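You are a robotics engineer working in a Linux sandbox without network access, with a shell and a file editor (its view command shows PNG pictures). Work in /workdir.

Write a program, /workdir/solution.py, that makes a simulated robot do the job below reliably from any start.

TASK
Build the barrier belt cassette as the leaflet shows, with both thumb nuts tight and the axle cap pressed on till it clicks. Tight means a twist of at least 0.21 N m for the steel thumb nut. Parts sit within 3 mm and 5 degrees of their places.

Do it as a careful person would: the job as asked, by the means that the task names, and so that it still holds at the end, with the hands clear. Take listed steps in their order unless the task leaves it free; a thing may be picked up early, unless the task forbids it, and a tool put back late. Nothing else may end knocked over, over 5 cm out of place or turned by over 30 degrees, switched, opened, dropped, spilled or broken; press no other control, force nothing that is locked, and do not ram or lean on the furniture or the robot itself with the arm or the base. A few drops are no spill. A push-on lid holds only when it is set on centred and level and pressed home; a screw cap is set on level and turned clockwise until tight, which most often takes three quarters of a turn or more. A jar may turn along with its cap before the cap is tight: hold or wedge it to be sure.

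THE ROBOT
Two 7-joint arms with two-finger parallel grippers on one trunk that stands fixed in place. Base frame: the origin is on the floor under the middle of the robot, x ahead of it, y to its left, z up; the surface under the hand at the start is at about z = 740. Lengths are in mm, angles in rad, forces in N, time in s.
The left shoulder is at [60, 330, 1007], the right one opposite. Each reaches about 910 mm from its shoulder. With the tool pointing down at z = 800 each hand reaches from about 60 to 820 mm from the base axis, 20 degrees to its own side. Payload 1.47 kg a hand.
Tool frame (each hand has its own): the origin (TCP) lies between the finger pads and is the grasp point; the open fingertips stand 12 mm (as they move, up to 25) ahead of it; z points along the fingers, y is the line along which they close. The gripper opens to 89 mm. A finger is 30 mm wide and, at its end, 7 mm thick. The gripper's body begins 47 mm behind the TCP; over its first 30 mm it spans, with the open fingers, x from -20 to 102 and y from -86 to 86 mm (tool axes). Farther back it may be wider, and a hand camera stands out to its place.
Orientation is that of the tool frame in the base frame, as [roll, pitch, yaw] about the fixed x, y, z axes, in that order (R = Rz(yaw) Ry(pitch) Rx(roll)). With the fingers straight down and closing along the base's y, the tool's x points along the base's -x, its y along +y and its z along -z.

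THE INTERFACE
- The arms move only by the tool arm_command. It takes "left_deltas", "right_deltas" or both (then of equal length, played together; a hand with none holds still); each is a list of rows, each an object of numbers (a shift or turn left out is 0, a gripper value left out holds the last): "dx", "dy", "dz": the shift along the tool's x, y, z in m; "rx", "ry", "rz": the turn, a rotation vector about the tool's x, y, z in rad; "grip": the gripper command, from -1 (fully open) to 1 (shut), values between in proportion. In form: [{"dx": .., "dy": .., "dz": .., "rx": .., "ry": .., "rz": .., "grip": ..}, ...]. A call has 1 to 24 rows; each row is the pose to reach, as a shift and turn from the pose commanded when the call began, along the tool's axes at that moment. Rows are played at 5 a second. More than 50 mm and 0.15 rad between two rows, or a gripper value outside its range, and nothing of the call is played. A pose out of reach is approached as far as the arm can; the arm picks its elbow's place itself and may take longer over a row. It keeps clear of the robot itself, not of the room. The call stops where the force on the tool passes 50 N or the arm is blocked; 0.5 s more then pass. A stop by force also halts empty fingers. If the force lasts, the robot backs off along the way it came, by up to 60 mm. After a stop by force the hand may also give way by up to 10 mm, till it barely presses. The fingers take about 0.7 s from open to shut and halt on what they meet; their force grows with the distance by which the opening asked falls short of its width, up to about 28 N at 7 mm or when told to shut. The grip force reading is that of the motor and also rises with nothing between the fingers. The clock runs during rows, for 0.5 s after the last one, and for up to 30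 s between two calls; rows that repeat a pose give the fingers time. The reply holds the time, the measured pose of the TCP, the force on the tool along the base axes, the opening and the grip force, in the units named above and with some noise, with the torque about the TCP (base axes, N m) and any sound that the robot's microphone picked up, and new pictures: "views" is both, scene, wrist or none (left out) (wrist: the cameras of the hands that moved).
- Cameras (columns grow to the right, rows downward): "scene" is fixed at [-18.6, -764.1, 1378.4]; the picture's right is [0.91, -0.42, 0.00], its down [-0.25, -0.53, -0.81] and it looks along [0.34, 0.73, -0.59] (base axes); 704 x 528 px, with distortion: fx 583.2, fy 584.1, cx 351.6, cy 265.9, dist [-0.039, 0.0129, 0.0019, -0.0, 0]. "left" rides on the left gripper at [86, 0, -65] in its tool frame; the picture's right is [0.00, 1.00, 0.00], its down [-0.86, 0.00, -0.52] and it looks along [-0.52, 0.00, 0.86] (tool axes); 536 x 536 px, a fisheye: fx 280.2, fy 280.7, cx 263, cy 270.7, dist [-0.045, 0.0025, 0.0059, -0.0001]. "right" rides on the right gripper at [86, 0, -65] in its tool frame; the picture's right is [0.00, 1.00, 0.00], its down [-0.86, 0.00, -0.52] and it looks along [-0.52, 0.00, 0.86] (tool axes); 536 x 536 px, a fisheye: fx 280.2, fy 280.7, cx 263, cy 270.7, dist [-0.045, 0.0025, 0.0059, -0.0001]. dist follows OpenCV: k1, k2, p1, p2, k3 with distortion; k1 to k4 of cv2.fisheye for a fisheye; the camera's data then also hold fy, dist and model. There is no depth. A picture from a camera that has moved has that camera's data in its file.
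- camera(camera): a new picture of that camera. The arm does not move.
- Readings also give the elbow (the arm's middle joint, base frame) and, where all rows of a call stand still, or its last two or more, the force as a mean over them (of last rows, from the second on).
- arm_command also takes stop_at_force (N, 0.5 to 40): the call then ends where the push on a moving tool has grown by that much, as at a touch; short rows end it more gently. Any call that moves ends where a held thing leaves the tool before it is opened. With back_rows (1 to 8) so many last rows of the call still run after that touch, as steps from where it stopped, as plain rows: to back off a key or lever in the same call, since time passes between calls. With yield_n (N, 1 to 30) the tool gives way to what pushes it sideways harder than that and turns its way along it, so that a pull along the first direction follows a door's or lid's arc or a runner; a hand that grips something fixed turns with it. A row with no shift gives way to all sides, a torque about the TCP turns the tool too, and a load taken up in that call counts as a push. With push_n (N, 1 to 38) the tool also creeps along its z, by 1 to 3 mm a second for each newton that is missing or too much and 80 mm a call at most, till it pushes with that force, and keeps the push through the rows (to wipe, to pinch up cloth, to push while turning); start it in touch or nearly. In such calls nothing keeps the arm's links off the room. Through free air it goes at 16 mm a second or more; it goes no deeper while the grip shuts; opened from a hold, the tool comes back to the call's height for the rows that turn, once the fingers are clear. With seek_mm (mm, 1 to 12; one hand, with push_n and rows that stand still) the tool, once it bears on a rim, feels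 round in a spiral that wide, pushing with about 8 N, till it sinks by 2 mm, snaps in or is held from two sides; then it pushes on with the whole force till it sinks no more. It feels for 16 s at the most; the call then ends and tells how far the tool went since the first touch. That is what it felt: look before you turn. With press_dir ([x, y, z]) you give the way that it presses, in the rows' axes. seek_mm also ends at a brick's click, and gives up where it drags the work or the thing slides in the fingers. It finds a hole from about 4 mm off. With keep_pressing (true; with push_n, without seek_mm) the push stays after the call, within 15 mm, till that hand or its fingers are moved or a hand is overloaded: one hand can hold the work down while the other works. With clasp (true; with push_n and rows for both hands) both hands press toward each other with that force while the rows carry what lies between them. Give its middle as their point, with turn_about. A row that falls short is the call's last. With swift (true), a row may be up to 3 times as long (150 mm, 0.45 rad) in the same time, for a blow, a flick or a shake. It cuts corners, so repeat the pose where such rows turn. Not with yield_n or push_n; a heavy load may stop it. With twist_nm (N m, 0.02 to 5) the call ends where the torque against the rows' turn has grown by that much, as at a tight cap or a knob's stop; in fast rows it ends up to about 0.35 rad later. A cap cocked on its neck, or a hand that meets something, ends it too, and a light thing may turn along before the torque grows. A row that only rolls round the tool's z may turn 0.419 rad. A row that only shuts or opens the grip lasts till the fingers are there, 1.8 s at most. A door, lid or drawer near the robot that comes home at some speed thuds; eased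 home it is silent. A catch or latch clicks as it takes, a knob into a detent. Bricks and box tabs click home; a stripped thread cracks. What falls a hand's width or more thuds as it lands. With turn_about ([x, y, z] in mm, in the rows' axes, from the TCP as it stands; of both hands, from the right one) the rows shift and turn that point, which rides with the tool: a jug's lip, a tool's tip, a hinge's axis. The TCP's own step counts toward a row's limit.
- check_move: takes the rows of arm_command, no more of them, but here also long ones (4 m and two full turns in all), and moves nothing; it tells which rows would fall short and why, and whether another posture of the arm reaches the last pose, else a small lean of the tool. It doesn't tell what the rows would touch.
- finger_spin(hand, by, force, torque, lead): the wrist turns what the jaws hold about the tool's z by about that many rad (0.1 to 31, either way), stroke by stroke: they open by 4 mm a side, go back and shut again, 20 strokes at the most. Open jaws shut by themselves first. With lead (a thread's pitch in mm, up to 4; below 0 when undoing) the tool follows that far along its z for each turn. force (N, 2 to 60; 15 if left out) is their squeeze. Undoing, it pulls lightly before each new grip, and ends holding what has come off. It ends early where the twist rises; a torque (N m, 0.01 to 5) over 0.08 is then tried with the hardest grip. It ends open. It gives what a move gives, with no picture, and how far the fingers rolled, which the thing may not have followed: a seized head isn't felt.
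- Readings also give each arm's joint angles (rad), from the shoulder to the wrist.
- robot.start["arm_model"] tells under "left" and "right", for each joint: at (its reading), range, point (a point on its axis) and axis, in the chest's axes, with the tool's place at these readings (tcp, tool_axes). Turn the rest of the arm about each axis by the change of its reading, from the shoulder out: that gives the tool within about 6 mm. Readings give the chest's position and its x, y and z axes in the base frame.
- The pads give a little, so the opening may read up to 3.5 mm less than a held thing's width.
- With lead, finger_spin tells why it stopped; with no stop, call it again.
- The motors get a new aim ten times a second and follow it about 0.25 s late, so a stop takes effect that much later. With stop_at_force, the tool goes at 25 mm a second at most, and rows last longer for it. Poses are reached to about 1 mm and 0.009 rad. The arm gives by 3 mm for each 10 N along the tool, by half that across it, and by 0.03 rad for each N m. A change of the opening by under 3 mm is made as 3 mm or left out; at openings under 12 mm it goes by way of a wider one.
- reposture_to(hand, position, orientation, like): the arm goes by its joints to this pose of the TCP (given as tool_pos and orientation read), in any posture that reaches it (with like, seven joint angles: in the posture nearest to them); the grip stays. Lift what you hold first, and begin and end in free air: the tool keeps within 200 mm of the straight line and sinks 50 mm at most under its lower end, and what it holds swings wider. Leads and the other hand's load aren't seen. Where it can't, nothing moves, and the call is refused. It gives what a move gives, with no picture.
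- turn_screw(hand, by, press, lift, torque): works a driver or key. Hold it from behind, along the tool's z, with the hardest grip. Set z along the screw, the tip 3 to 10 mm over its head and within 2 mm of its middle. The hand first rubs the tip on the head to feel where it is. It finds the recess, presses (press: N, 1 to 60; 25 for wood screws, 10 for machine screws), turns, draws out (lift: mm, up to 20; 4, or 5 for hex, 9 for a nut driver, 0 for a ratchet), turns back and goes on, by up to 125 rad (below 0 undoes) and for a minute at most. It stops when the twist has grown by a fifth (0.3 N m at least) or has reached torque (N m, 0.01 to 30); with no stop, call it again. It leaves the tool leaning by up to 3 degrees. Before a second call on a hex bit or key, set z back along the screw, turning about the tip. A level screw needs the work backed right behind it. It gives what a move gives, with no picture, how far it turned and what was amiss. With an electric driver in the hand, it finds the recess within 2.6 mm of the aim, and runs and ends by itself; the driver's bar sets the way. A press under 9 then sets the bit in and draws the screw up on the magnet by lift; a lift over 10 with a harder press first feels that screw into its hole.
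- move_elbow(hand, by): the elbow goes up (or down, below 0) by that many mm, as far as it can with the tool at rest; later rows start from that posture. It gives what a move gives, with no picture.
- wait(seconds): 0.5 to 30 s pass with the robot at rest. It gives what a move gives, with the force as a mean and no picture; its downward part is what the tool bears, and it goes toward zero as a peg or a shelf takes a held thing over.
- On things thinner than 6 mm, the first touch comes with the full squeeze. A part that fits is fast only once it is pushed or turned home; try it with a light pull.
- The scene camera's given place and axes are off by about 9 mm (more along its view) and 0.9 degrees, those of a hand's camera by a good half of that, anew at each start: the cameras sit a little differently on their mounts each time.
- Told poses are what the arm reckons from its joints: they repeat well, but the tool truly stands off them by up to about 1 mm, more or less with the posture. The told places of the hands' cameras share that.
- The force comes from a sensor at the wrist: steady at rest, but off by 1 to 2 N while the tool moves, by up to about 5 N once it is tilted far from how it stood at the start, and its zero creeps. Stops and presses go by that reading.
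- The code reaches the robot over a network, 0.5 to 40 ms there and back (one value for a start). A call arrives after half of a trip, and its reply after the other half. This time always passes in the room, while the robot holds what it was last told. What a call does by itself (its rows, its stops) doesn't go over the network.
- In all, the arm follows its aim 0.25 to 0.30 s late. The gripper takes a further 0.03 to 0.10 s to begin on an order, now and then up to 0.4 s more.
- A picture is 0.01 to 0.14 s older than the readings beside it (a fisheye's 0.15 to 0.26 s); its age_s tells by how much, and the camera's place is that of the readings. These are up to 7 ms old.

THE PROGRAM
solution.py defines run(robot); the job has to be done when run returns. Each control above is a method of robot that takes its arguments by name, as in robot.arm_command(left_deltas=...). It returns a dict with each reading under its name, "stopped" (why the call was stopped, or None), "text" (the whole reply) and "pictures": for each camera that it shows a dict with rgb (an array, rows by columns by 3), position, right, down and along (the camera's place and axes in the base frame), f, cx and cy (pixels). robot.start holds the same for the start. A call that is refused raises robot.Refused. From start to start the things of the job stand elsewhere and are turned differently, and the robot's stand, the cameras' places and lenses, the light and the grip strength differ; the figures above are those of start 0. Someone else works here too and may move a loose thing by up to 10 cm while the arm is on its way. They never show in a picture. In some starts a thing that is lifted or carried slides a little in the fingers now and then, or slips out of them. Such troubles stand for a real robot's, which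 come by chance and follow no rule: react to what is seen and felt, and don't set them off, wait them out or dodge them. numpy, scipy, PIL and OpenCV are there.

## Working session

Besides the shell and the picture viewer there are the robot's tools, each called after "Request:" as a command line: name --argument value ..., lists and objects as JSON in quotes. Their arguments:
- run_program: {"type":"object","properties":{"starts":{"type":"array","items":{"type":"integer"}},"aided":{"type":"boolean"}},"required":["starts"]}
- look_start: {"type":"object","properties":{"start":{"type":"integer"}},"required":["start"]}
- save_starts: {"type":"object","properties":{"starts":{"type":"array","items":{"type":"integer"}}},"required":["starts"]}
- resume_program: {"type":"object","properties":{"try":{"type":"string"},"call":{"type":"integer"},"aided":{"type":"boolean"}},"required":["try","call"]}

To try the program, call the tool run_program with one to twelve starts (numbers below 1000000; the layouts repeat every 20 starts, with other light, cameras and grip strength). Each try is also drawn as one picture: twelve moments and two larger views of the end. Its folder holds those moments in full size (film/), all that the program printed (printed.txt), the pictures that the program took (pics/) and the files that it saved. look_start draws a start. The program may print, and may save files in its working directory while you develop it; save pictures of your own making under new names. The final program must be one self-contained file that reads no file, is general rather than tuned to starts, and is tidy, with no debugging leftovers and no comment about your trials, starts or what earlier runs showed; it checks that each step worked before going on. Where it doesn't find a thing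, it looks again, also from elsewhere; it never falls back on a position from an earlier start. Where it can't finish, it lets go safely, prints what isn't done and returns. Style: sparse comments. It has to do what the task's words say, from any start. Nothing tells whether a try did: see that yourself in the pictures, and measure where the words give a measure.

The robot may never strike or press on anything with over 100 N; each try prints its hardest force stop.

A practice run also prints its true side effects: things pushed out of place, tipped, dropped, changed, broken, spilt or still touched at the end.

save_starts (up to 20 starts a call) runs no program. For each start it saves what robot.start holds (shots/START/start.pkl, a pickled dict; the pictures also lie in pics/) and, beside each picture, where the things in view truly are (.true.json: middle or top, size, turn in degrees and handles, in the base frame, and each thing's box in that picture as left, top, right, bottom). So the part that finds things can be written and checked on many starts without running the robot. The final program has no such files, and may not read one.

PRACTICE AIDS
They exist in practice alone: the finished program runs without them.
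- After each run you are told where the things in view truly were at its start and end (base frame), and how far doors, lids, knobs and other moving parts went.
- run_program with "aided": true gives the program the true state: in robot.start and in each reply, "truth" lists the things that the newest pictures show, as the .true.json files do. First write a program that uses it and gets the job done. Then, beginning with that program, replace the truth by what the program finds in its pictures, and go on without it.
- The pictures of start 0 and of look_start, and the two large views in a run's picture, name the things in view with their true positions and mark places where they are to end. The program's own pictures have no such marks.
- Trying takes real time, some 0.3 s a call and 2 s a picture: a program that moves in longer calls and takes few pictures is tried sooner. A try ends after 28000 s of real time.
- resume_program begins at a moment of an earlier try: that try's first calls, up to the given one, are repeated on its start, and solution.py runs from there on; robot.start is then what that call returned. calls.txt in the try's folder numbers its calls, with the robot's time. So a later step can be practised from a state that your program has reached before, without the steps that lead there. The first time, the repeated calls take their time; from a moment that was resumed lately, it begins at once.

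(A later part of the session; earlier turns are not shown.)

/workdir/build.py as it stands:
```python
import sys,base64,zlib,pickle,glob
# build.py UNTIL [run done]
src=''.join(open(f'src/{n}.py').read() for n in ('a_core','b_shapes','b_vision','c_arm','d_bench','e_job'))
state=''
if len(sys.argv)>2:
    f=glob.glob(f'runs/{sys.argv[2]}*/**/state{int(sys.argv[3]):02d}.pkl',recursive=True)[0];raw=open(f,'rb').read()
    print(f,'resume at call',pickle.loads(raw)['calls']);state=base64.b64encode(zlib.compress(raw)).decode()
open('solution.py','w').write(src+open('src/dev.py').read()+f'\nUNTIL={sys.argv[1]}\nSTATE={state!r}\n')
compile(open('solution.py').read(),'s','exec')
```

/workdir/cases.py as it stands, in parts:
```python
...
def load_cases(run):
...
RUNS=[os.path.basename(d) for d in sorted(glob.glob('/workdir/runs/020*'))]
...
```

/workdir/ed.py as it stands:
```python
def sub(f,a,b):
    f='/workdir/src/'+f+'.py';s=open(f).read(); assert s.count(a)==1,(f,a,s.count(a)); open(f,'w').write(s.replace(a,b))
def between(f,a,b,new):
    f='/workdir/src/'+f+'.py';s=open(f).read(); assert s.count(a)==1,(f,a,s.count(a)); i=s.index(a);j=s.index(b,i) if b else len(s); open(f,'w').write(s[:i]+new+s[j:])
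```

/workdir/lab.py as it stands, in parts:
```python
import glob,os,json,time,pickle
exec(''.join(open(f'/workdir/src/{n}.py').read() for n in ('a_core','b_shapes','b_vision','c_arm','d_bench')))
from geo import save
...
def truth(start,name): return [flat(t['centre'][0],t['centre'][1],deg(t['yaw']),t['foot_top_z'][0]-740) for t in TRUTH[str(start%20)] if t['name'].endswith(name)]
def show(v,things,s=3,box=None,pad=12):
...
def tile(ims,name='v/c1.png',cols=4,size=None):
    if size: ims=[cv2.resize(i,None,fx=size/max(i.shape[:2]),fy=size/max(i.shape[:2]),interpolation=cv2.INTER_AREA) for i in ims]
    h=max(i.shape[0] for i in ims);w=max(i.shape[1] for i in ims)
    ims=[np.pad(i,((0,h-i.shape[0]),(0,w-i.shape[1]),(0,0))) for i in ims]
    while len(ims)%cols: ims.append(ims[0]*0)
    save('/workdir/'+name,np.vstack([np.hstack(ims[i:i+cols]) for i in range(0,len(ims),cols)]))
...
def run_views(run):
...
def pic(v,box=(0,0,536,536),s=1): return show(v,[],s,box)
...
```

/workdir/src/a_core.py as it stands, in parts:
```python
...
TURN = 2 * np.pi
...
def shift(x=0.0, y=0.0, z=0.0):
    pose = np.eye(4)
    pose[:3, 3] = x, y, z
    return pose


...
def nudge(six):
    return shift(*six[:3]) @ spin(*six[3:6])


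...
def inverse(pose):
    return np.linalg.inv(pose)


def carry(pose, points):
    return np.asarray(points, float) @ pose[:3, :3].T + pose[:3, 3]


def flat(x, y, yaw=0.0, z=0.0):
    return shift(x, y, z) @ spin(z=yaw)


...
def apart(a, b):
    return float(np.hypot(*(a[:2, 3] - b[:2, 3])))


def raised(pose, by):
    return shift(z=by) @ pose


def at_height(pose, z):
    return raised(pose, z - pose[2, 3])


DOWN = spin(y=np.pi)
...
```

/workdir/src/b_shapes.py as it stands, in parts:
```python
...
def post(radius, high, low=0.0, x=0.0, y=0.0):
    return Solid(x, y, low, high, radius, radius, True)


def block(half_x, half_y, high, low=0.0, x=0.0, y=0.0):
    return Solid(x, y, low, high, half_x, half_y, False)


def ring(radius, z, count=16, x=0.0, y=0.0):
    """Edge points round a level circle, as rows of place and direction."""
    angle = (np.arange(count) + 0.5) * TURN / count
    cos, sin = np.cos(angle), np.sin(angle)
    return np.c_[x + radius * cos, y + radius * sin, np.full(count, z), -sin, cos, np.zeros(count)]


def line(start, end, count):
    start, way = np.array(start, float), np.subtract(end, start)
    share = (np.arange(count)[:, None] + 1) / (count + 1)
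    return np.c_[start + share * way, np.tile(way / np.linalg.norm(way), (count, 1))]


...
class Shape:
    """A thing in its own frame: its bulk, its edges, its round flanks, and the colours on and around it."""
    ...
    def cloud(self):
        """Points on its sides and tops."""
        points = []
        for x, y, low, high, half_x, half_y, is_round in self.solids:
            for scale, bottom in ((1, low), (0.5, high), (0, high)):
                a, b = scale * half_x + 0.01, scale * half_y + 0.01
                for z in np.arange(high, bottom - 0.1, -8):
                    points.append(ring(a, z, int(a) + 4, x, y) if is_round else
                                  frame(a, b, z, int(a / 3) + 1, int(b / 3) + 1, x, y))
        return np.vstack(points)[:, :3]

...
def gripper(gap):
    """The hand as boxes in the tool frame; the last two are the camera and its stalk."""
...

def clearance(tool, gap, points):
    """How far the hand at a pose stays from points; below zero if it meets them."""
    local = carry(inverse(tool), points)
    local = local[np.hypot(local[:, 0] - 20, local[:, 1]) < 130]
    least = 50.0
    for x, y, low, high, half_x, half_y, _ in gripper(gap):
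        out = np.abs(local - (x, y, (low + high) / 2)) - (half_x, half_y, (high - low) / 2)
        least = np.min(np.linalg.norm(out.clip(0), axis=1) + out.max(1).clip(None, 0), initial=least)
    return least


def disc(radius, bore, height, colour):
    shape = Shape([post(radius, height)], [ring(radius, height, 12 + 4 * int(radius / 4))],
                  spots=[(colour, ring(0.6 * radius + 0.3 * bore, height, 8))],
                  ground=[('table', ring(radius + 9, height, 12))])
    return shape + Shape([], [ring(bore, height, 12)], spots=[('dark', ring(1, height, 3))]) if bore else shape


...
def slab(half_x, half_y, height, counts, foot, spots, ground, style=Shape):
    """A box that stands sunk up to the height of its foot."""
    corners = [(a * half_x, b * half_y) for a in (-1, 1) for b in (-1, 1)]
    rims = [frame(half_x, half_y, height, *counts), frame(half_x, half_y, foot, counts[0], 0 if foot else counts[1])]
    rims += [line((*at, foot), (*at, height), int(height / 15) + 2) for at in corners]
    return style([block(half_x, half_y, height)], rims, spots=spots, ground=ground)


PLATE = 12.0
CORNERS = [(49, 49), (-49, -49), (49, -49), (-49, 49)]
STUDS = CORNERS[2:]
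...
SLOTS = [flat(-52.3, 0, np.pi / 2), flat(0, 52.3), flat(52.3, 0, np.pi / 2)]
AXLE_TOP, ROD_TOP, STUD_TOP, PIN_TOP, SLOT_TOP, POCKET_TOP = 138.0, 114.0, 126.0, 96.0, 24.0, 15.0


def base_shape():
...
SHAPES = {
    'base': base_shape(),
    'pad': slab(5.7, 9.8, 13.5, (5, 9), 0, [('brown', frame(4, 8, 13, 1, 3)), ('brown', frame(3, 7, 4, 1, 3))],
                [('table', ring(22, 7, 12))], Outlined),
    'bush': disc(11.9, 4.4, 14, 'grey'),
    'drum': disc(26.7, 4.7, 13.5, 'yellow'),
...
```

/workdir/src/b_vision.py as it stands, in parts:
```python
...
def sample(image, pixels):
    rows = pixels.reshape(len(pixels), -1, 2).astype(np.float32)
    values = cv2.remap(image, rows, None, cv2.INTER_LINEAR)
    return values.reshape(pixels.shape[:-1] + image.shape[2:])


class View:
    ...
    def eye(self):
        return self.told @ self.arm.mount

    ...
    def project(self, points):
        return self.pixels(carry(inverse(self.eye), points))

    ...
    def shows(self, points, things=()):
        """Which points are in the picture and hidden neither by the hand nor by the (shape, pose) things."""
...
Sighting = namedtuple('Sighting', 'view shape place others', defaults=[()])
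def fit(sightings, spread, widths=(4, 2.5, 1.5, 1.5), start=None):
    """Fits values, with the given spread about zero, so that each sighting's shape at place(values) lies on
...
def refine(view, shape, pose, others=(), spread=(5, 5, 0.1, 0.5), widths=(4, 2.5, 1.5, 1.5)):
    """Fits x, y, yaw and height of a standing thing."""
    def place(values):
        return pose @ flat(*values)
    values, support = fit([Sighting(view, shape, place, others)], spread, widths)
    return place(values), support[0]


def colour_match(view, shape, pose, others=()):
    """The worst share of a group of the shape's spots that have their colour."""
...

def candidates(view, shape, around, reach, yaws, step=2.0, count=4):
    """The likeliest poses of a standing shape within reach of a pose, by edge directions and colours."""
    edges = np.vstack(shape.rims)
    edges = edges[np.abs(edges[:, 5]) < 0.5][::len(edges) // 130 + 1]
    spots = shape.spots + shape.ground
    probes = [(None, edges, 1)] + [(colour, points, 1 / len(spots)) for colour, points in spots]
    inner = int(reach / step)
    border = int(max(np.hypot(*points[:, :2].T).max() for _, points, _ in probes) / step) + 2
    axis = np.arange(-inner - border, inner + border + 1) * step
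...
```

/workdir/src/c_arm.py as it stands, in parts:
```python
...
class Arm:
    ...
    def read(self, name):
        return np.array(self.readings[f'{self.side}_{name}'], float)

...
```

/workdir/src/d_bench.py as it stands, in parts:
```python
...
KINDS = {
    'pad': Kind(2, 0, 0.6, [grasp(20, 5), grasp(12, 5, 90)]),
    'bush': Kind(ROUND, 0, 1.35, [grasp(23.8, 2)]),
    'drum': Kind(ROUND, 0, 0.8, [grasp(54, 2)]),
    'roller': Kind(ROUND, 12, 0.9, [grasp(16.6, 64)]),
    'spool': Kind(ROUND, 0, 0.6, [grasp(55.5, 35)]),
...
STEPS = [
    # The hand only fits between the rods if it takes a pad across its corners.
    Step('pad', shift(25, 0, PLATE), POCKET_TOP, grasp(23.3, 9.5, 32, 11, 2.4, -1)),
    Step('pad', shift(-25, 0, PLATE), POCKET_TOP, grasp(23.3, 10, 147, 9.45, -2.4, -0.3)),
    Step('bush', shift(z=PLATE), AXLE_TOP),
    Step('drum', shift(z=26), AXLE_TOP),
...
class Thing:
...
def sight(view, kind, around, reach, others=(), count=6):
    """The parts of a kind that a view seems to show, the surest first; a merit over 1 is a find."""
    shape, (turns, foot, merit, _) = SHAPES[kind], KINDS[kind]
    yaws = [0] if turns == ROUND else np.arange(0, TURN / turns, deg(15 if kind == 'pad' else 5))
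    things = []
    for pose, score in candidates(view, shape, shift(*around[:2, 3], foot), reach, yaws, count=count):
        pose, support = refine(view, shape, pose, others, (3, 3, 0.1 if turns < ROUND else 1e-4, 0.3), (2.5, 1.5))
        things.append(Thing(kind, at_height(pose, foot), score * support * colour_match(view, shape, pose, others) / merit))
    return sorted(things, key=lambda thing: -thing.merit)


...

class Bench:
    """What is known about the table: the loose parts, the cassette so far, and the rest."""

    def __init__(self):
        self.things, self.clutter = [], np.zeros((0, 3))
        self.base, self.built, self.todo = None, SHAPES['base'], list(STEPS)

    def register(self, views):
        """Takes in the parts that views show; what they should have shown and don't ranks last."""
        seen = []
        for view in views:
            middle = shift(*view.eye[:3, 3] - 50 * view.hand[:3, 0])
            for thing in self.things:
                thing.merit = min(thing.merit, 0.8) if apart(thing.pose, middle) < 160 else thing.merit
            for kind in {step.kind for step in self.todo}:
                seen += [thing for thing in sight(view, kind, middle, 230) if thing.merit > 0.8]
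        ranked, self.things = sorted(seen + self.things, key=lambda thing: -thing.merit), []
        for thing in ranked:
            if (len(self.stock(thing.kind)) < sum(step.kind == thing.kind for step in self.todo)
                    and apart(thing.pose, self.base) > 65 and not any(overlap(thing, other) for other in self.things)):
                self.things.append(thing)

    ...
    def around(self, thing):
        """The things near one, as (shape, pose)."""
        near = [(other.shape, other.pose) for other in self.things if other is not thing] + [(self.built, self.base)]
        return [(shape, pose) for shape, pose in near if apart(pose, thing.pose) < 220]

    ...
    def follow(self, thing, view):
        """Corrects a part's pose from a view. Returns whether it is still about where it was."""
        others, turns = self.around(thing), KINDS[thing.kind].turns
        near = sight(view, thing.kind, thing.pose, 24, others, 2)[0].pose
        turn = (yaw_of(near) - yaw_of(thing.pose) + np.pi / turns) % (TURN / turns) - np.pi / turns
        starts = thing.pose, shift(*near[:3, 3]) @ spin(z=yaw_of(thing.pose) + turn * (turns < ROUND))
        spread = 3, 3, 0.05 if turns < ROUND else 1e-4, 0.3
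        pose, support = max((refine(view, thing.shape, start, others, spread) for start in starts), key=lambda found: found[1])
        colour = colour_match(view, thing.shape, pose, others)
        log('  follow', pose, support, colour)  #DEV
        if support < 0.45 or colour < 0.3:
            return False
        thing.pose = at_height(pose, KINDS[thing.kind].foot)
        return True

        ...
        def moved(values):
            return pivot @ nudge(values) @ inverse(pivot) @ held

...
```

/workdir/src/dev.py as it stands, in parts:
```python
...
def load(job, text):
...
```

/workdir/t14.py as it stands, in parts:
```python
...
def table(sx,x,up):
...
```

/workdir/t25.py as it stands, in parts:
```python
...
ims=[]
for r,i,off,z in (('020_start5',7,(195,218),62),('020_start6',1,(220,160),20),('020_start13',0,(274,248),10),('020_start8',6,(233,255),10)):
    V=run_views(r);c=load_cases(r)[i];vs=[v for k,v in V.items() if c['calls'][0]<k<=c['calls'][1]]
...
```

```bash
cd /workdir && grep "^\(54[5-9]\|55[0-3]\) " runs/021_start2/trace.txt | cut -c1-170; cat > p.py <<'E'
from ed import *
sub('b_shapes','''for z in np.arange(high, bottom - 0.1, -8):''','''for z in np.linspace(high, bottom, int(np.ceil((high - bottom) / 8)) + 1):''')
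sub('b_shapes','''PLATE = 12.0
''','''def barrel(radius, high, low=0.0, bore=0.0, ends=None):
    rims = [ring(radius, z, 12 + 4 * int(radius / 4)) for z in (low, high)]
    rims += [ring(bore, z, 10) for z in (ends or (low, high)) if bore]
    return Shape([post(radius, high, low)], rims, [post(radius, high, low)])


def brick(half_x, half_y, height, counts):
    shape = slab(half_x, half_y, height, counts, 0, [], [], Outlined)
    shape.rims += [line((a * half_x, b * half_y, 0), (a * half_x, b * half_y, height), 3) for a in (-1, 1) for b in (-1, 1)]
    return shape


PLATE = 12.0
''')
open('src/b_shapes.py','a').write('''
# The parts as they look from any side; the first solid is the one to grip.
WHOLE_SHAPES = {
    'pad': brick(5.7, 9.8, 13.5, (4, 6)),
    'bush': barrel(11.9, 14, bore=4.4),
    'drum': barrel(26.8, 13.5, bore=4.7),
    'spool': barrel(27.3, 50.3, bore=11.4),
    'nut': barrel(14.5, 16.6, 6, 4.1, (0, 16.6)) + Shape([post(8, 6)], [ring(8, 0, 10)], [post(8, 6)]),
    'cap': barrel(10.8, 15.5, bore=4.2, ends=(0,)),
    'roller': barrel(8.3, 88, bore=4.45),
    'pillar': barrel(7.7, 93.5, bore=4.45),
    'panel': brick(36.7, 1.9, 92, (9, 0)),
    'lid': Shape(SHAPES['lid'].solids[::-1], SHAPES['lid'].rims),
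}
''')
E
python3 p.py; cat > src/d_search.py <<'E'


# Finding a part that may lie anywhere and anyhow

VOXEL = 3.0
ONE_WAY_UP = ('nut', 'cap', 'lid')


def middle_of(shape):
    return np.array([0, 0, shape.height / 2])


def core_of(shape):
    """Points a little inside a shape, counted from its middle."""
    points = shape.cloud - middle_of(shape)
    points = points[np.random.default_rng(0).choice(len(points), 60)]
    return points * (1 - 2 / np.maximum(np.abs(points).max(0), 3))


def flipped(shape, pose):
    return pose @ shift(z=shape.height) @ DOWN


def lowest(shape, pose):
    return carry(pose, shape.cloud)[:, 2].min()


def outline_mask(view, things):
    mask = np.zeros(view.image.shape[:2], np.uint8)
    for solids, pose in things:
        for solid in solids:
            pixels = view.project(carry(pose, Shape([solid], []).cloud))
            cv2.fillConvexPoly(mask, cv2.convexHull(pixels.round().astype(np.int32)), 1)
    return cv2.dilate(mask, np.ones((5, 5))) > 0


def evidence(view, colour, size, others):
    """How strongly each pixel speaks for a stray thing of a colour and size."""
    match = view.colours[colour].astype(np.float32)
    wide = cv2.morphologyEx(np.uint8(match > 0.5), cv2.MORPH_OPEN, np.ones((int(1.4 * size),) * 2))
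    alike = [(shape.solids, pose) for shape, pose in others if any(name == colour for name, _ in shape.spots)]
    match[outline_mask(view, alike) | (cv2.dilate(wide, np.ones((7, 7))) > 0)] *= 0.5
    match = np.maximum(match, 0.3 * outline_mask(view, [(shape.solids, pose) for shape, pose in others]))
    match[outline_mask(view, [(gripper(view.gap)[5:-2], view.hand)])] = 0.5
    return cv2.GaussianBlur(match, (0, 0), 1)


def guesses(views, kind, centre, reach, others, table):
    """Poses that put a part where all views show its colour."""
    shape, colour = WHOLE_SHAPES[kind], SHAPES[kind].spots[0][0]
    core, corner = core_of(shape), np.r_[centre[:2, 3] - reach, -VOXEL]
    axes = [np.arange(0, span, VOXEL) for span in (2 * reach, 2 * reach, 170)]
    grid = np.stack(np.meshgrid(*axes, indexing='ij'), -1) + corner
    size = np.median(np.ptp(shape.cloud, axis=0))
    volume = np.mean([sample(evidence(view, colour, size, others), view.project(grid)) for view in views], 0) ** 2
    volume[table.query(grid[:, :, 0, :2])[0] > 50] = 0
    likely = np.nonzero(volume > 0.1)
    for other, pose in others:
        volume[likely] *= depth_in(other.solids, carry(inverse(pose), grid[likely])) < 0
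    volume[:, :, 0] = 0

    def score(places, turns):
        points = places[:, None] + core @ turns.as_matrix().transpose(0, 2, 1)
        inside = ndimage.map_coordinates(volume, ((points - corner) / VOXEL).T, order=1)
        return inside.mean(0) - 0.001 * points[:, :, 2].min(1)

    random, count = np.random.default_rng(0), 1500
    weight = volume.ravel().astype(float) ** 3 + 1e-12
    places = grid.reshape(-1, 3)[random.choice(len(weight), count, p=weight / weight.sum())]
    turns = (Rotation.from_rotvec(np.outer(random.uniform(0, TURN, count), (0, 0, 1)))
             * Rotation.create_group('O')[random.integers(0, 24, count)])
    best = score(places, turns)
    for scale in np.geomspace(1, 0.1, 80):
        tried = places + random.normal(0, 8 * scale, (count, 3))
        turned = Rotation.from_rotvec(random.normal(0, scale * np.array([0.15, 0.15, 0.4]), (count, 3))) * turns
        scores = score(tried, turned)
        better = scores > best + 0.002
        places[better], best[better] = tried[better], scores[better]
        turns = Rotation.from_quat(np.where(better[:, None], turned.as_quat(), turns.as_quat()))
    chosen = []
    for index in np.argsort(-best):
        if len(chosen) < 48 and np.sum(np.linalg.norm(places[chosen] - places[index], axis=1) < 30) < 12:
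            chosen.append(index)
    return [nudge(np.r_[places[index], turns[int(index)].as_rotvec()]) @ shift(*-middle_of(shape)) for index in chosen]


def settle(views, kind, pose, others, widths=(6, 4, 2.5, 1.5, 1.5)):
    """Fits a part in all six ways to several views."""
    shape, colour = WHOLE_SHAPES[kind], SHAPES[kind].spots[0][0]
    middle, core = shift(*middle_of(shape)), core_of(shape) + middle_of(shape)
    others = [(other, at) for other, at in others if apart(at, pose) < 200]
    views = [view for view in views if view.shows(carry(pose, core), others).mean() > 0.5]
    if len(views) < 2:
        return Thing(kind, pose)

    def place(values):
        return pose @ middle @ nudge(values) @ inverse(middle)

    values, support = fit([Sighting(view, shape, place, others) for view in views], (4, 4, 4, 0.15, 0.15, 0.15), widths)
    points = carry(place(values), core)
    match = np.mean([sample(view.colours[colour], view.project(points)).mean() for view in views])
    room = np.all([depth_in(other.solids, carry(inverse(at), points)) < 1.5 for other, at in others] + [points[:, 2] > -2], 0)
    thing = Thing(kind, place(values), support.sum() / (len(views) + 0.5) * min(1, 0.4 + match) * room.mean() ** 3)
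    thing.info = support.mean(), match, room.mean(), len(views)  #DEV
    return thing


def search(views, kind, centre, reach, others, table, hints=()):
    """The likeliest place of a part that is none of the other things."""
    starts = list(hints) + guesses(views, kind, centre, reach, others, table)
    for view, level in product(views[:2], (0, PLATE)):
        starts += [thing.pose for thing in sight(view, kind, at_height(centre, level), reach, others, 3)]
    finds = sorted((settle(views, kind, pose, others) for pose in starts), key=lambda thing: -thing.merit)[:3]
    shape = WHOLE_SHAPES[kind]
    starts = [pose for thing in finds for pose in (thing.pose, flipped(shape, thing.pose))]
    return max((settle(views, kind, pose, others, (3, 2, 1.5, 1.5)) for pose in starts), key=lambda thing: thing.merit)
E
cat > p.py <<'E'
from ed import *
between('b_shapes','''def clearance(tool''','''def disc(''','''def depth_in(solids, points):
    """How deep each point lies in the solids; below zero, how far it is from them."""
    depth = np.full(len(points), -50.0)
    for x, y, low, high, half_x, half_y, is_round in solids:
        out = np.abs(points - (x, y, (low + high) / 2))
        if is_round:
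            out[:, :2] = np.hypot(out[:, 0], out[:, 1])[:, None] * (1, 0)
        out -= half_x, half_y, (high - low) / 2
        depth = np.maximum(depth, -np.linalg.norm(out.clip(0), axis=1) - out.max(1).clip(None, 0))
    return depth


def clearance(tool, gap, points):
    """How far the hand at a pose stays from points; below zero if it meets them."""
    local = carry(inverse(tool), points)
    return -depth_in(gripper(gap), local[np.hypot(local[:, 0] - 20, local[:, 1]) < 130]).max(initial=-50)


''')
sub('d_bench','''    shape, (turns, foot, merit, _) = SHAPES[kind], KINDS[kind]
''','''    shape, (turns, _, merit, _) = SHAPES[kind], KINDS[kind]
''')
sub('d_bench','''candidates(view, shape, shift(*around[:2, 3], foot), reach''','''candidates(view, shape, around, reach''')
sub('d_bench','''things.append(Thing(kind, at_height(pose, foot), score * support * colour_match(view, shape, pose, others) / merit))''','''score *= support * colour_match(view, shape, pose, others) / merit
        things.append(Thing(kind, at_height(pose, around[2, 3]), score))''')
sub('d_bench','''seen += [thing for thing in sight(view, kind, middle, 230) if thing.merit > 0.8]''','''seen += [thing for thing in sight(view, kind, at_height(middle, KINDS[kind].foot), 230) if thing.merit > 0.8]''')
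sub('d_bench','''thing.pose = at_height(pose, KINDS[thing.kind].foot)''','''thing.pose = at_height(pose, thing.pose[2, 3])''')
E
python3 p.py; sed -i "s/'c_arm','d_bench'/'c_arm','d_bench','d_search'/" lab.py build.py
cat > t27.py <<'E'
import sys
from cases import *
def table_of(c):
    g=np.stack(np.meshgrid(np.arange(200,760,10),np.arange(-650,450,10)),-1).reshape(-1,2)
    cl=c['clutter'][c['clutter'][:,2]==0][:,:2]
    return cKDTree(g[cKDTree(cl).query(g)[0]>10])
def do(r):
    V=run_views(r);out=[];ims=[]
    for i,c in enumerate(load_cases(r)):
        if len(sys.argv)>2 and c['kind'] not in sys.argv[2]: continue
        vs=[v for k,v in V.items() if c['calls'][0]<k<=c['calls'][1]]
        cen=shift(*np.mean([v.eye[:2,3] for v in vs],0))
        others=[(SHAPES[k],p) for k,p in c['things']]+[(SHAPES['base'],c['base'])]
        t0=time.time();th=search(vs,c['kind'],cen,220,others,table_of(c));sh=WHOLE_SHAPES[c['kind']]
        m=carry(th.pose,middle_of(sh));t=c['lost']
        print(c['kind'],r[9:],i,'merit %.2f'%th.merit,np.round(getattr(th,'info',0),2),m.round(),'low %.1f tilt %.0f'%(lowest(sh,th.pose),np.degrees(np.arccos(th.pose[2,2]))),('err',(m-t['centre']+(0,0,740)).round().tolist(),t['tilt']) if t else '','%.0fs'%(time.time()-t0),flush=True)
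        v=vs[1];p=v.project(m[None])[0].astype(int).clip(60,475);im=show(v,[(sh,th.pose)],2,(p[0]-60,p[1]-60,p[0]+60,p[1]+60)).copy()
        cv2.putText(im,f"{r[9:]} {i} {c['kind']} {th.merit:.2f}",(5,20),0,.6,(255,255,255),2);cv2.imwrite(f"v/s_{c['kind']}_{r[9:]}.png",im)
from multiprocessing import Pool
with Pool(2) as p: p.map(do,RUNS if sys.argv[1]=='all' else ['020_start'+s for s in sys.argv[1].split(',')])
E
OMP_NUM_THREADS=1 OPENBLAS_NUM_THREADS=1 python3 t27.py 0,13 2>&1 | sort
```

```text
545 left arm_command t1218.2 [ 341.2 -160.2  162.2] gap 21.4 F [-1.8  0.9  2.2] T [0.03 0.1  0.04] [ 0.5   0.45  0.65  1.73 -0.31  1.06 -1.67]
546 left arm_command t1219.4 [ 341.9 -160.   161.3] gap 27.7 F [0.  0.  0.1] T [-0.02  0.    0.03] [ 0.5   0.46  0.65  1.73 -0.31  1.06 -1.67]
547 left arm_command t1220.3 [ 342.  -160.   181.6] gap 27.7 F [0.1 0.1 0.9] T [-0.05  0.    0.02] [ 0.5   0.43  0.66  1.7  -0.29  1.11 -1.68]
548 left arm_command t1221.7 [ 341.3 -159.6  181.2] gap 0.0 F [-0.2 -0.4  0.7] T [ 0.05 -0.02  0.03] [ 0.5   0.43  0.66  1.71 -0.29  1.1  -1.68]
549 left arm_command t1224.1 [ 341.8 -160.5  168.1] gap 0.0 F [0.  0.1 1.2] T [0.02 0.   0.03] [ 0.5   0.45  0.65  1.72 -0.31  1.07 -1.67]
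550 left arm_command t1227.5 [ 341.5 -160.2  166.7] gap 0.0 F [-0.8  4.3 37.5] T [0.1  0.11 0.03] [ 0.49  0.43  0.65  1.75 -0.31  1.04 -1.67]
551 left arm_command t1228.4 [ 338.7 -153.9  167. ] gap 0.0 F [ 0.2 -1.2  2.2] T [-0.04  0.06  0.03] [ 0.48  0.43  0.66  1.75 -0.3   1.07 -1.68]
552 left arm_command t1229.6 [ 338.4 -152.6  166.9] gap 28.1 F [-0.3  0.7  3.4] T [-0.03 -0.01  0.02] [ 0.48  0.42  0.66  1.76 -0.29  1.07 -1.68]
553 left arm_command t1232.0 [ 339.  -153.3  206.2] gap 28.1 F [ 0.1 -0.3  0.6] T [0.03 0.03 0.03] [ 0.48  0.39  0.68  1.69 -0.26  1.16 -1.7 ]
bush 0 6 merit 0.65 [0.75 1.   1.   3.  ] [602. 133.  11.] low -3.1 tilt 125 ('err', [108.0, 145.0, 4.0], 180) 5s
bush 13 1 merit 0.86 [0.96 0.92 1.   4.  ] [429. -41.  16.] low 7.8 tilt 6 ('err', [0.0, 2.0, -3.0], 0) 5s
cap 0 2 merit 0.25 [0.35 0.89 0.93 4.  ] [270. -88.  56.] low 42.9 tilt 114  3s
cap 13 0 merit 0.87 [0.98 0.98 1.   4.  ] [ 378. -520.    6.] low -1.7 tilt 180  4s
nut 0 5 merit 0.71 [0.8  0.86 1.   4.  ] [405. 221.  11.] low 2.1 tilt 179  5s
pad 0 4 merit 0.86 [0.97 1.   1.   4.  ] [340. -53.   3.] low -4.1 tilt 175 ('err', [1.0, 1.0, -4.0], 0) 4s
pad 13 2 merit 0.63 [0.78 1.   1.   2.  ] [ 532. -317.   35.] low 25.3 tilt 28 ('err', [225.0, 292.0, 769.0], 90) 3s
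panel 0 3 merit 0.75 [0.84 0.9  1.   4.  ] [ 545. -197.   17.] low 2.9 tilt 86 ('err', [1.0, 2.0, 7.0], 90) 6s
panel 13 3 merit 0.79 [0.88 1.   1.   4.  ] [ 625. -290.   39.] low 1.4 tilt 91 ('err', [1.0, 0.0, 2.0], 90) 6s
pillar 0 1 merit 0.53 [0.81 0.99 0.9  4.  ] [417. 313.   3.] low -5.2 tilt 89 ('err', [1.0, 0.0, -4.0], 90) 5s
pillar 13 4 merit 0.47 [0.53 0.88 1.   4.  ] [381.  10.  48.] low 0.2 tilt 169 ('err', [-36.0, -22.0, 41.0], 90) 6s
roller 0 0 merit 0.85 [0.95 1.   1.   4.  ] [308. 179.  57.] low 12.9 tilt 180 ('err', [1.0, -1.0, 1.0], 0) 5s
roller 13 5 merit 0.80 [0.89 1.   1.   4.  ] [511. -11.   5.] low -3.9 tilt 89 ('err', [1.0, 1.0, -3.0], 90) 5s
spool 0 7 merit 0.65 [0.86 1.   0.95 4.  ] [293. -31.  21.] low -7.5 tilt 87 ('err', [-1.0, 2.0, -7.0], 90) 5s
spool 13 6 merit 0.69 [0.96 0.9  0.93 4.  ] [ 543. -193.   21.] low -4.2 tilt 0 ('err', [1.0, -1.0, -4.0], 180) 5s
```

```bash
cd /workdir && cat > t28.py <<'E'
import sys
from cases import *
ims=[]
for a in sys.argv[1:]:
    r,i=a.split(':');r='020_start'+r;V=run_views(r);c=load_cases(r)[int(i)];vs=[v for k,v in V.items() if c['calls'][0]<k<=c['calls'][1]]
    m=np.array(c['lost']['centre'])-(0,0,740);col=SHAPES[c['kind']].spots[0][0]
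    others=[(SHAPES[k],p) for k,p in c['things']]+[(SHAPES['base'],c['base'])]
    for v in vs:
        p=v.project(m[None])[0].astype(int).clip(50,485);b=(p[0]-50,p[1]-50,p[0]+50,p[1]+50);ims.append(pic(v,b,2))
        e=evidence(v,col,np.median(np.ptp(WHOLE_SHAPES[c['kind']].cloud,axis=0)),others)[b[1]:b[3],b[0]:b[2]];ims.append(np.repeat(cv2.resize(np.uint8(e*255),None,fx=2,fy=2)[...,None],3,2))
tile(ims,cols=8)
E
python3 t28.py 0:6 13:4 13:1
```

```text
(no output)
```

View /workdir/v/c1.png

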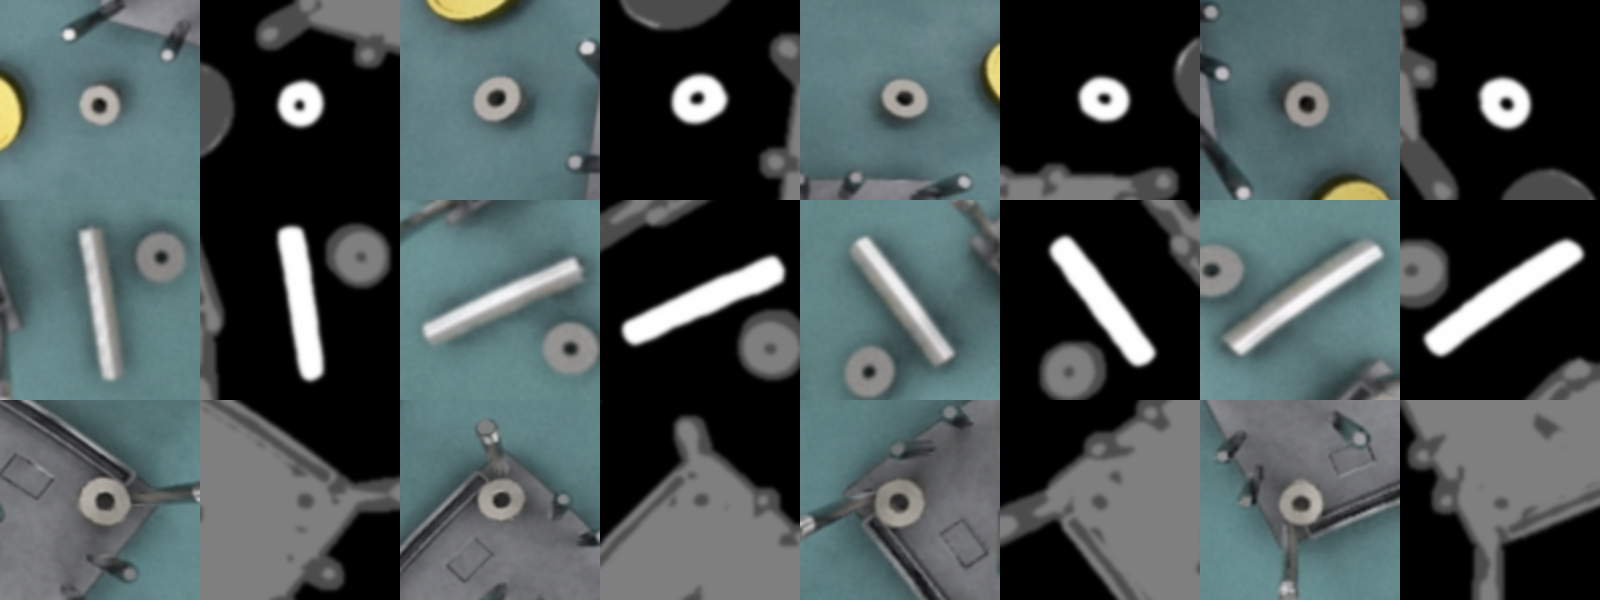

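```bash
cd /workdir && python3 - <<'E'
import json,glob
T=json.load(open('truth20.json'))
print([t for t in T['0'] if 'stand' in t['name'] or 'board' in t['name']], set(t['name'] for k in T for t in T[k]))
for f in glob.glob('shots/*/**/*.true.json',recursive=True)[:60]:
    d=json.load(open(f));d=d if isinstance(d,list) else d.get('things',d)
    for t in d:
        if 'stand' in t['name'] or 'board' in t['name']: print(t);break
    else: continue
    break
E
cat > t29.py <<'E'
from cases import *
r='020_start13';V=run_views(r);c=load_cases(r)[0]
def top(v,pose,z,R=100):
    g=np.stack(np.meshgrid(np.arange(-R,R,.4),np.arange(R,-R,-.4),[z]),-1)[:,:,0]
    im=sample(v.image,v.project(carry(pose,g))).clip(0,255).astype(np.uint8).copy()
    for a in range(0,len(im),50): im[a,:]=im[a,:]//2+100;im[:,a]=im[:,a]//2+100
    return im
ims=[]
for names in (('pillar','roller'),('panel',)):
    P=np.array([p[:2,3] for n in names for p in truth(13,n)]);m=P.mean(0);ax=np.linalg.svd(P-m)[2][0];pose=flat(*m,np.arctan2(ax[1],ax[0]))
    vs=sorted(V.values(),key=lambda v:apart(v.eye,pose))
    ims+=[top(vs[0],pose,12),top(vs[3],pose,26)]
tile(ims,cols=2)
E
python3 t29.py
```

```text
[] {'cassette base', 'nylon bush', 'corner pillar', 'red belt spool', 'brake pad', 'wall panel', 'belt roller', 'spring drum'}
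```

View /workdir/v/c1.png

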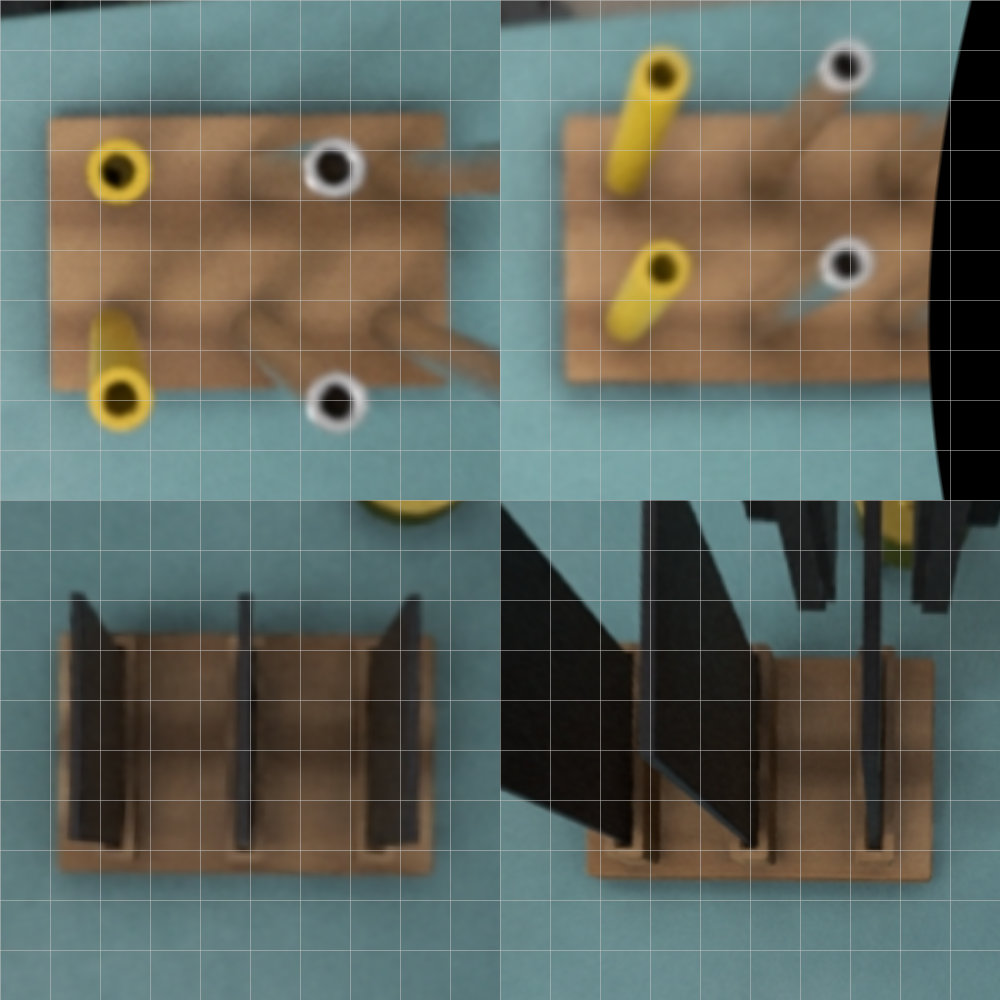

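```bash
cd /workdir && cat > p.py <<'E'
from ed import *
sub('d_bench','''class Bench:
''','''def stands_under(things):
    """The peg board and the panel stand, as (shape, pose), from the parts on them."""
    stands = []
    for kinds, board, holder in ((('roller', 'pillar'), block(80, 55, PLATE), post(3.5, 32)),
                                 (('panel',), block(75, 48, PLATE), block(43, 7, STAND_TOP))):
        poses = [thing.pose for thing in things if thing.kind in kinds]
        if len(poses) > 1:
            places = np.array([pose[:2, 3] for pose in poses])
            x, y = np.linalg.svd(places - places.mean(0))[2][0]
            stands.append((Shape([board], []), flat(*places.mean(0), np.arctan2(y, x))))
            stands += [(Shape([holder], []), at_height(pose, 0)) for pose in poses]
    return stands


class Bench:
''')
sub('b_shapes','''AXLE_TOP, ROD_TOP, STUD_TOP, PIN_TOP, SLOT_TOP, POCKET_TOP = 138.0, 114.0, 126.0, 96.0, 24.0, 15.0
''','''AXLE_TOP, ROD_TOP, STUD_TOP, PIN_TOP, SLOT_TOP, POCKET_TOP = 138.0, 114.0, 126.0, 96.0, 24.0, 15.0
STAND_TOP = 26.0
''')
between('d_search','''def settle(''','''def search(''','''def come_to_rest(shape, pose, others):
    """Moves a pose up or down a little till the part rests on something. Returns it and whether it does."""
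    points = carry(pose, shape.cloud)
    sunk = [max([-points[:, 2].min() - lift + 1.5] + [depth_in(other.solids, carry(inverse(at), points + (0, 0, lift))).max()
                                                     for other, at in others]) for lift in LIFTS]
    free = np.array(sunk) <= max(1.5, min(sunk) + 0.5)
    lift = LIFTS[free.argmax()]
    if free[0] or min(sunk) > 3:
        return pose, free[0] and sunk[len(sunk) // 2] > -2
    return raised(pose, lift + 1.2 * (points[:, 2].min() + lift > 1)), True


def settle(views, kind, pose, others, widths=(6, 4, 2.5, 1.5, 1.5)):
    """Fits a part in all six ways to several views."""
    shape, colour = WHOLE_SHAPES[kind], SHAPES[kind].spots[0][0]
    middle, core = shift(*middle_of(shape)), core_of(shape) + middle_of(shape)
    others = [(other, at) for other, at in others if apart(at, pose) < 200]
    hiding = [(other, at) for other, at in others if other.rims]
    views = [view for view in views if view.shows(carry(pose, core), hiding).mean() > 0.5]
    if len(views) < 2:
        return Thing(kind, pose)

    def place(values):
        return pose @ middle @ nudge(values) @ inverse(middle)

    values, support = fit([Sighting(view, shape, place, hiding) for view in views], (4, 4, 4, 0.15, 0.15, 0.15), widths)
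    match = np.mean([sample(view.colours[colour], view.project(carry(place(values), core))).mean() for view in views])
    pose, rests = come_to_rest(shape, place(values), others)
    thing = Thing(kind, pose, support.sum() / (len(views) + 0.5) * min(1, 0.3 + match) * (1 if rests else 0.5))
    thing.info = support.mean(), match, rests, len(views)  #DEV
    return thing


''')
sub('d_search','''VOXEL = 3.0
''','''VOXEL = 3.0
LIFTS = np.arange(-7, 7.1, 0.5)
''')
sub('d_search','''        volume[likely] *= depth_in(other.solids, carry(inverse(pose), grid[likely])) < 0
    volume[:, :, 0] = 0
''','''        volume[likely] *= depth_in(other.solids, carry(inverse(pose), grid[likely])) < 2
''')
sub('d_search','''centre[:2, 3] - reach, -VOXEL]''','''centre[:2, 3] - reach, -2 * VOXEL]''')
E
python3 p.py; python3 - <<'E'
s=open('/workdir/t27.py').read()
s=s.replace("+[(SHAPES['base'],c['base'])]","+[(SHAPES['base'],c['base'])]+stands_under([Thing(k,p) for k in ('roller','pillar','panel') for p in truth(int(r[9:]),k)])")
open('/workdir/t27.py','w').write(s)
E
OMP_NUM_THREADS=1 OPENBLAS_NUM_THREADS=1 python3 t27.py all 2>&1 | sort
```

```text
bush 0 6 merit 0.85 [0.96 0.92 1.   4.  ] [498. -14.   9.] low -2.0 tilt 21 ('err', [4.0, -2.0, 2.0], 180) 5s
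bush 1 4 merit 0.89 [1.   0.92 1.   4.  ] [541. -55.   8.] low 0.1 tilt 7  6s
bush 13 1 merit 0.86 [0.97 0.92 1.   4.  ] [429. -41.  18.] low 9.4 tilt 6 ('err', [0.0, 2.0, -1.0], 0) 5s
bush 15 1 merit 0.89 [1.   0.92 1.   4.  ] [ 457. -103.   20.] low 11.0 tilt 8  5s
bush 2 1 merit 0.27 [0.61 1.   0.   4.  ] [ 156. -312.   65.] low 51.0 tilt 120 ('err', [-170.0, -124.0, 42.0], 90) 5s
bush 5 6 merit 0.77 [0.96 0.97 1.   2.  ] [ 528. -134.    7.] low -0.2 tilt 179 ('err', [75.0, 364.0, 740.0], 0) 5s
bush 6 3 merit 0.85 [0.95 0.92 1.   4.  ] [465.  -1.   8.] low 0.4 tilt 1 ('err', [0.0, 1.0, 1.0], 0) 6s
bush 8 2 merit 0.88 [0.99 0.92 1.   4.  ] [590.   2.   9.] low 0.5 tilt 8 ('err', [1.0, 1.0, 2.0], 0) 5s
cap 0 2 merit 0.30 [0.34 0.96 1.   4.  ] [271. -86.  61.] low 47.9 tilt 108  3s
cap 13 0 merit 0.87 [0.98 0.98 1.   4.  ] [ 378. -520.    8.] low 0.3 tilt 180  4s
cap 2 2 merit 0.77 [0.87 0.98 1.   4.  ] [ 332. -188.   20.] low 11.0 tilt 9  5s
cap 5 1 merit 0.67 [0.76 1.   1.   4.  ] [ 334. -246.   22.] low 10.8 tilt 86  5s
cap 6 4 merit 0.70 [0.82 0.75 1.   3.  ] [ 454. -504.   12.] low 0.1 tilt 34  3s
cap 8 6 merit 0.66 [0.75 0.9  1.   4.  ] [ 387. -233.   10.] low 0.2 tilt 10  4s
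nut 0 5 merit 0.70 [0.79 0.86 1.   4.  ] [405. 221.   9.] low 0.0 tilt 179  6s
nut 1 1 merit 0.80 [0.9  0.85 1.   4.  ] [396.   4.  11.] low 0.3 tilt 25  6s
nut 15 5 merit 0.76 [0.85 0.72 1.   4.  ] [404. -72.  11.] low 0.0 tilt 20  6s
nut 5 7 merit 0.45 [0.52 1.   1.   3.  ] [231.  49.  17.] low 0.2 tilt 122  5s
nut 6 1 merit 0.83 [0.94 0.83 1.   4.  ] [294. 142.  20.] low 11.8 tilt 3  7s
nut 8 1 merit 0.55 [0.61 1.   1.   4.  ] [699. 133.  16.] low 0.0 tilt 99  5s
pad 0 4 merit 0.84 [0.94 1.   1.   4.  ] [340. -53.   8.] low 0.3 tilt 5 ('err', [1.0, 1.0, 1.0], 0) 5s
pad 1 0 merit 0.88 [0.99 0.98 1.   4.  ] [488.   5.  21.] low 10.9 tilt 91 ('err', [-0.0, -0.0, -1.0], 90) 6s
pad 13 2 merit 0.61 [0.77 1.   1.   2.  ] [ 533. -327.   21.] low 11.7 tilt 84 ('err', [226.0, 282.0, 755.0], 90) 4s
pad 15 0 merit 0.89 [1.   0.99 1.   4.  ] [ 394. -188.    7.] low 0.0 tilt 6  6s
pad 2 3 merit 0.87 [0.98 0.9  1.   4.  ] [ 268. -259.    8.] low 0.4 tilt 3 ('err', [2.0, 1.0, 1.0], 180) 6s
pad 5 3 merit 0.89 [1.   0.99 1.   4.  ] [ 255. -330.    7.] low 0.0 tilt 4 ('err', [1.0, -1.0, 0.0], 0) 5s
pad 6 6 merit 0.89 [1. 1. 1. 4.] [ 386. -207.    8.] low 0.0 tilt 10 ('err', [-1.0, 1.0, 2.0], 90) 5s
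panel 0 3 merit 0.76 [0.86 0.9  1.   4.  ] [ 546. -197.   14.] low 0.3 tilt 94 ('err', [2.0, 2.0, 4.0], 90) 7s
panel 1 3 merit 0.89 [1.   0.92 1.   4.  ] [297. -24.   3.] low 0.5 tilt 90 ('err', [1.0, -0.0, 1.0], 90) 8s
panel 13 3 merit 0.78 [0.88 1.   1.   4.  ] [ 625. -290.   38.] low 0.3 tilt 91 ('err', [1.0, 0.0, 1.0], 90) 7s
panel 15 3 merit 0.58 [0.65 0.96 1.   4.  ] [ 565. -284.   78.] low 26.0 tilt 114  8s
panel 2 5 merit 0.49 [0.56 0.99 1.   4.  ] [446. -23.  50.] low 5.2 tilt 153 ('err', [243.0, 167.0, 13.0], 90) 8s
panel 5 0 merit 0.66 [0.74 1.   1.   4.  ] [ 516. -301.   54.] low 7.8 tilt 179 ('err', [1.0, -1.0, -4.0], 0) 9s
panel 6 5 merit 0.45 [0.5 1.  1.  4. ] [ 207. -285.   50.] low 0.2 tilt 126 ('err', [-7.0, -152.0, 42.0], 90) 7s
panel 8 5 merit 0.85 [0.96 0.97 1.   4.  ] [646.   7.  13.] low 0.2 tilt 81 ('err', [1.0, -0.0, 1.0], 97) 7s
pillar 0 1 merit 0.71 [0.8  0.99 1.   4.  ] [416. 313.   8.] low 0.0 tilt 90 ('err', [0.0, -0.0, 1.0], 90) 6s
pillar 1 6 merit 0.57 [0.7  0.62 1.   4.  ] [402. 123.  47.] low 0.4 tilt 177  6s
pillar 13 4 merit 0.57 [0.65 1.   1.   4.  ] [418.  34.   8.] low -1.5 tilt 87 ('err', [1.0, 2.0, 1.0], 90) 8s
pillar 15 4 merit 0.53 [0.6  0.83 1.   4.  ] [387. 210.  21.] low 10.8 tilt 86  6s
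pillar 5 2 merit 0.59 [0.67 0.99 1.   4.  ] [489. 278.  13.] low 0.2 tilt 97 ('err', [2.0, -1.0, -1.0], 97) 5s
pillar 6 7 merit 0.72 [0.81 0.79 1.   4.  ] [319. 227.  56.] low 9.5 tilt 178 ('err', [-1.0, -1.0, -3.0], 0) 5s
pillar 8 0 merit 0.58 [0.7  0.63 1.   4.  ] [461. 128.  47.] low 0.4 tilt 180 ('err', [-0.0, -0.0, 0.0], 0) 6s
roller 0 0 merit 0.85 [0.95 1.   1.   4.  ] [308. 179.  55.] low 11.0 tilt 180 ('err', [1.0, -1.0, -1.0], 0) 7s
roller 1 2 merit 0.87 [0.98 1.   1.   4.  ] [451. 144.   8.] low 0.0 tilt 90 ('err', [-0.0, 0.0, 0.0], 90) 6s
roller 13 5 merit 0.79 [0.89 1.   1.   4.  ] [511. -11.  13.] low 4.3 tilt 91 ('err', [1.0, 1.0, 5.0], 90) 6s
roller 15 2 merit 0.67 [0.75 0.93 1.   4.  ] [522. -89.  55.] low 10.9 tilt 1  6s
roller 2 0 merit 0.84 [0.94 0.98 1.   4.  ] [ 299. -139.   55.] low 11.0 tilt 0 ('err', [1.0, 0.0, -1.0], 0) 7s
roller 5 5 merit 0.87 [0.97 1.   1.   4.  ] [ 354. -184.   27.] low 12.1 tilt 100 ('err', [-1.0, -1.0, -1.0], 80) 6s
roller 6 2 merit 0.87 [0.98 0.92 1.   4.  ] [376. 120.  13.] low 0.4 tilt 85 ('err', [1.0, 0.0, 2.0], 86) 6s
roller 8 4 merit 0.86 [0.97 0.96 1.   4.  ] [486. 127.  44.] low 0.4 tilt 180 ('err', [-0.0, -0.0, 0.0], 0) 6s
spool 0 7 merit 0.77 [0.86 0.99 1.   4.  ] [294. -31.  28.] low -0.2 tilt 92 ('err', [-0.0, 2.0, -0.0], 90) 6s
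spool 1 5 merit 0.83 [0.93 0.95 1.   4.  ] [377.  55.  26.] low 0.5 tilt 1  7s
spool 13 6 merit 0.87 [0.98 0.93 1.   4.  ] [ 543. -193.   25.] low 0.0 tilt 179 ('err', [1.0, -1.0, 0.0], 180) 6s
spool 15 6 merit 0.70 [0.79 1.   1.   4.  ] [ 481. -154.   49.] low 18.1 tilt 81  6s
spool 2 4 merit 0.51 [0.57 0.87 1.   4.  ] [ 358. -194.   49.] low 17.0 tilt 79 ('err', [-1.0, 1.0, -1.0], 114) 6s
spool 5 4 merit 0.82 [0.92 0.95 1.   4.  ] [ 412. -124.   26.] low 0.3 tilt 1 ('err', [1.0, -1.0, 1.0], 0) 7s
spool 6 0 merit 0.80 [0.89 0.93 1.   4.  ] [ 533. -134.   25.] low -0.5 tilt 1 ('err', [-1.0, -0.0, 0.0], 0) 5s
spool 8 3 merit 0.83 [0.97 0.9  1.   3.  ] [ 422. -252.   26.] low -1.3 tilt 89 ('err', [-2.0, -5.0, -2.0], 90) 5s
```

```bash
cd /workdir && cat > t30.py <<'E'
from lab import *
import re,collections
pos=collections.defaultdict(list);neg=collections.defaultdict(list)
def seated(step,view,base,b):
    shape=SHAPES[step.kind];seat=base@step.seat;others=[(b,base)]
    pose,support=refine(view,shape,seat,others,(0.6,0.6,0.03,2))
    colour=colour_match(view,Shape([],[],spots=shape.spots[:1]),pose,others)
    return round(support*(colour>.4)*(abs(pose[2,3]-seat[2,3])<4),2)
for r in ('021_start2','021_start12','021_start18','021_start14','021_start21'):
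    V=run_views(r);calls=sorted(V);S=[pickle.load(open(f,'rb')) for f in sorted(glob.glob(f'runs/{r}/state*.pkl'))]
    for a,b in zip(S,S[1:]):
        i=[k for k in a['left'] if k not in b['left']][0];st=STEPS[i];B=SHAPES['base']
        for k,s in enumerate(STEPS):
            if k not in a['left']: B=B+SHAPES[s.kind].moved(s.seat)
        pos[st.kind].append(seated(st,V[b['calls']],b['base'],B))
        for c in [c for c in calls if c<=a['calls']][-4:]:
            if apart(V[c].eye,a['base'])<130: neg[st.kind].append(seated(st,V[c],a['base'],B))
for k in pos: print(k,'pos',np.sort(pos[k])[:5],'neg',np.sort(neg[k])[-5:])
E
python3 t30.py
```

```text
pad pos [0.5  0.56 0.59 0.66 0.66] neg [0. 0. 0. 0. 0.]
bush pos [0.77 0.85 0.85 0.88 0.88] neg [0.22 0.22 0.25 0.25 0.3 ]
drum pos [0.86 0.9  0.95 0.97 0.98] neg [0. 0. 0. 0. 0.]
roller pos [0.88 0.91 0.92 0.94 0.95] neg [0.   0.1  0.12 0.15 0.23]
spool pos [0.64 0.69 0.78 0.85 0.89] neg [0. 0. 0. 0. 0.]
pillar pos [0.54 0.6  0.62 0.64 0.68] neg [0. 0. 0. 0. 0.]
panel pos [0.5  0.52 0.6  0.62 0.63] neg [0.   0.   0.1  0.21 0.24]
lid pos [0.75 0.79 0.82] neg [0. 0. 0. 0. 0.]
nut pos [0.92 1.   1.   1.   1.  ] neg [0. 0. 0. 0. 0.]
```

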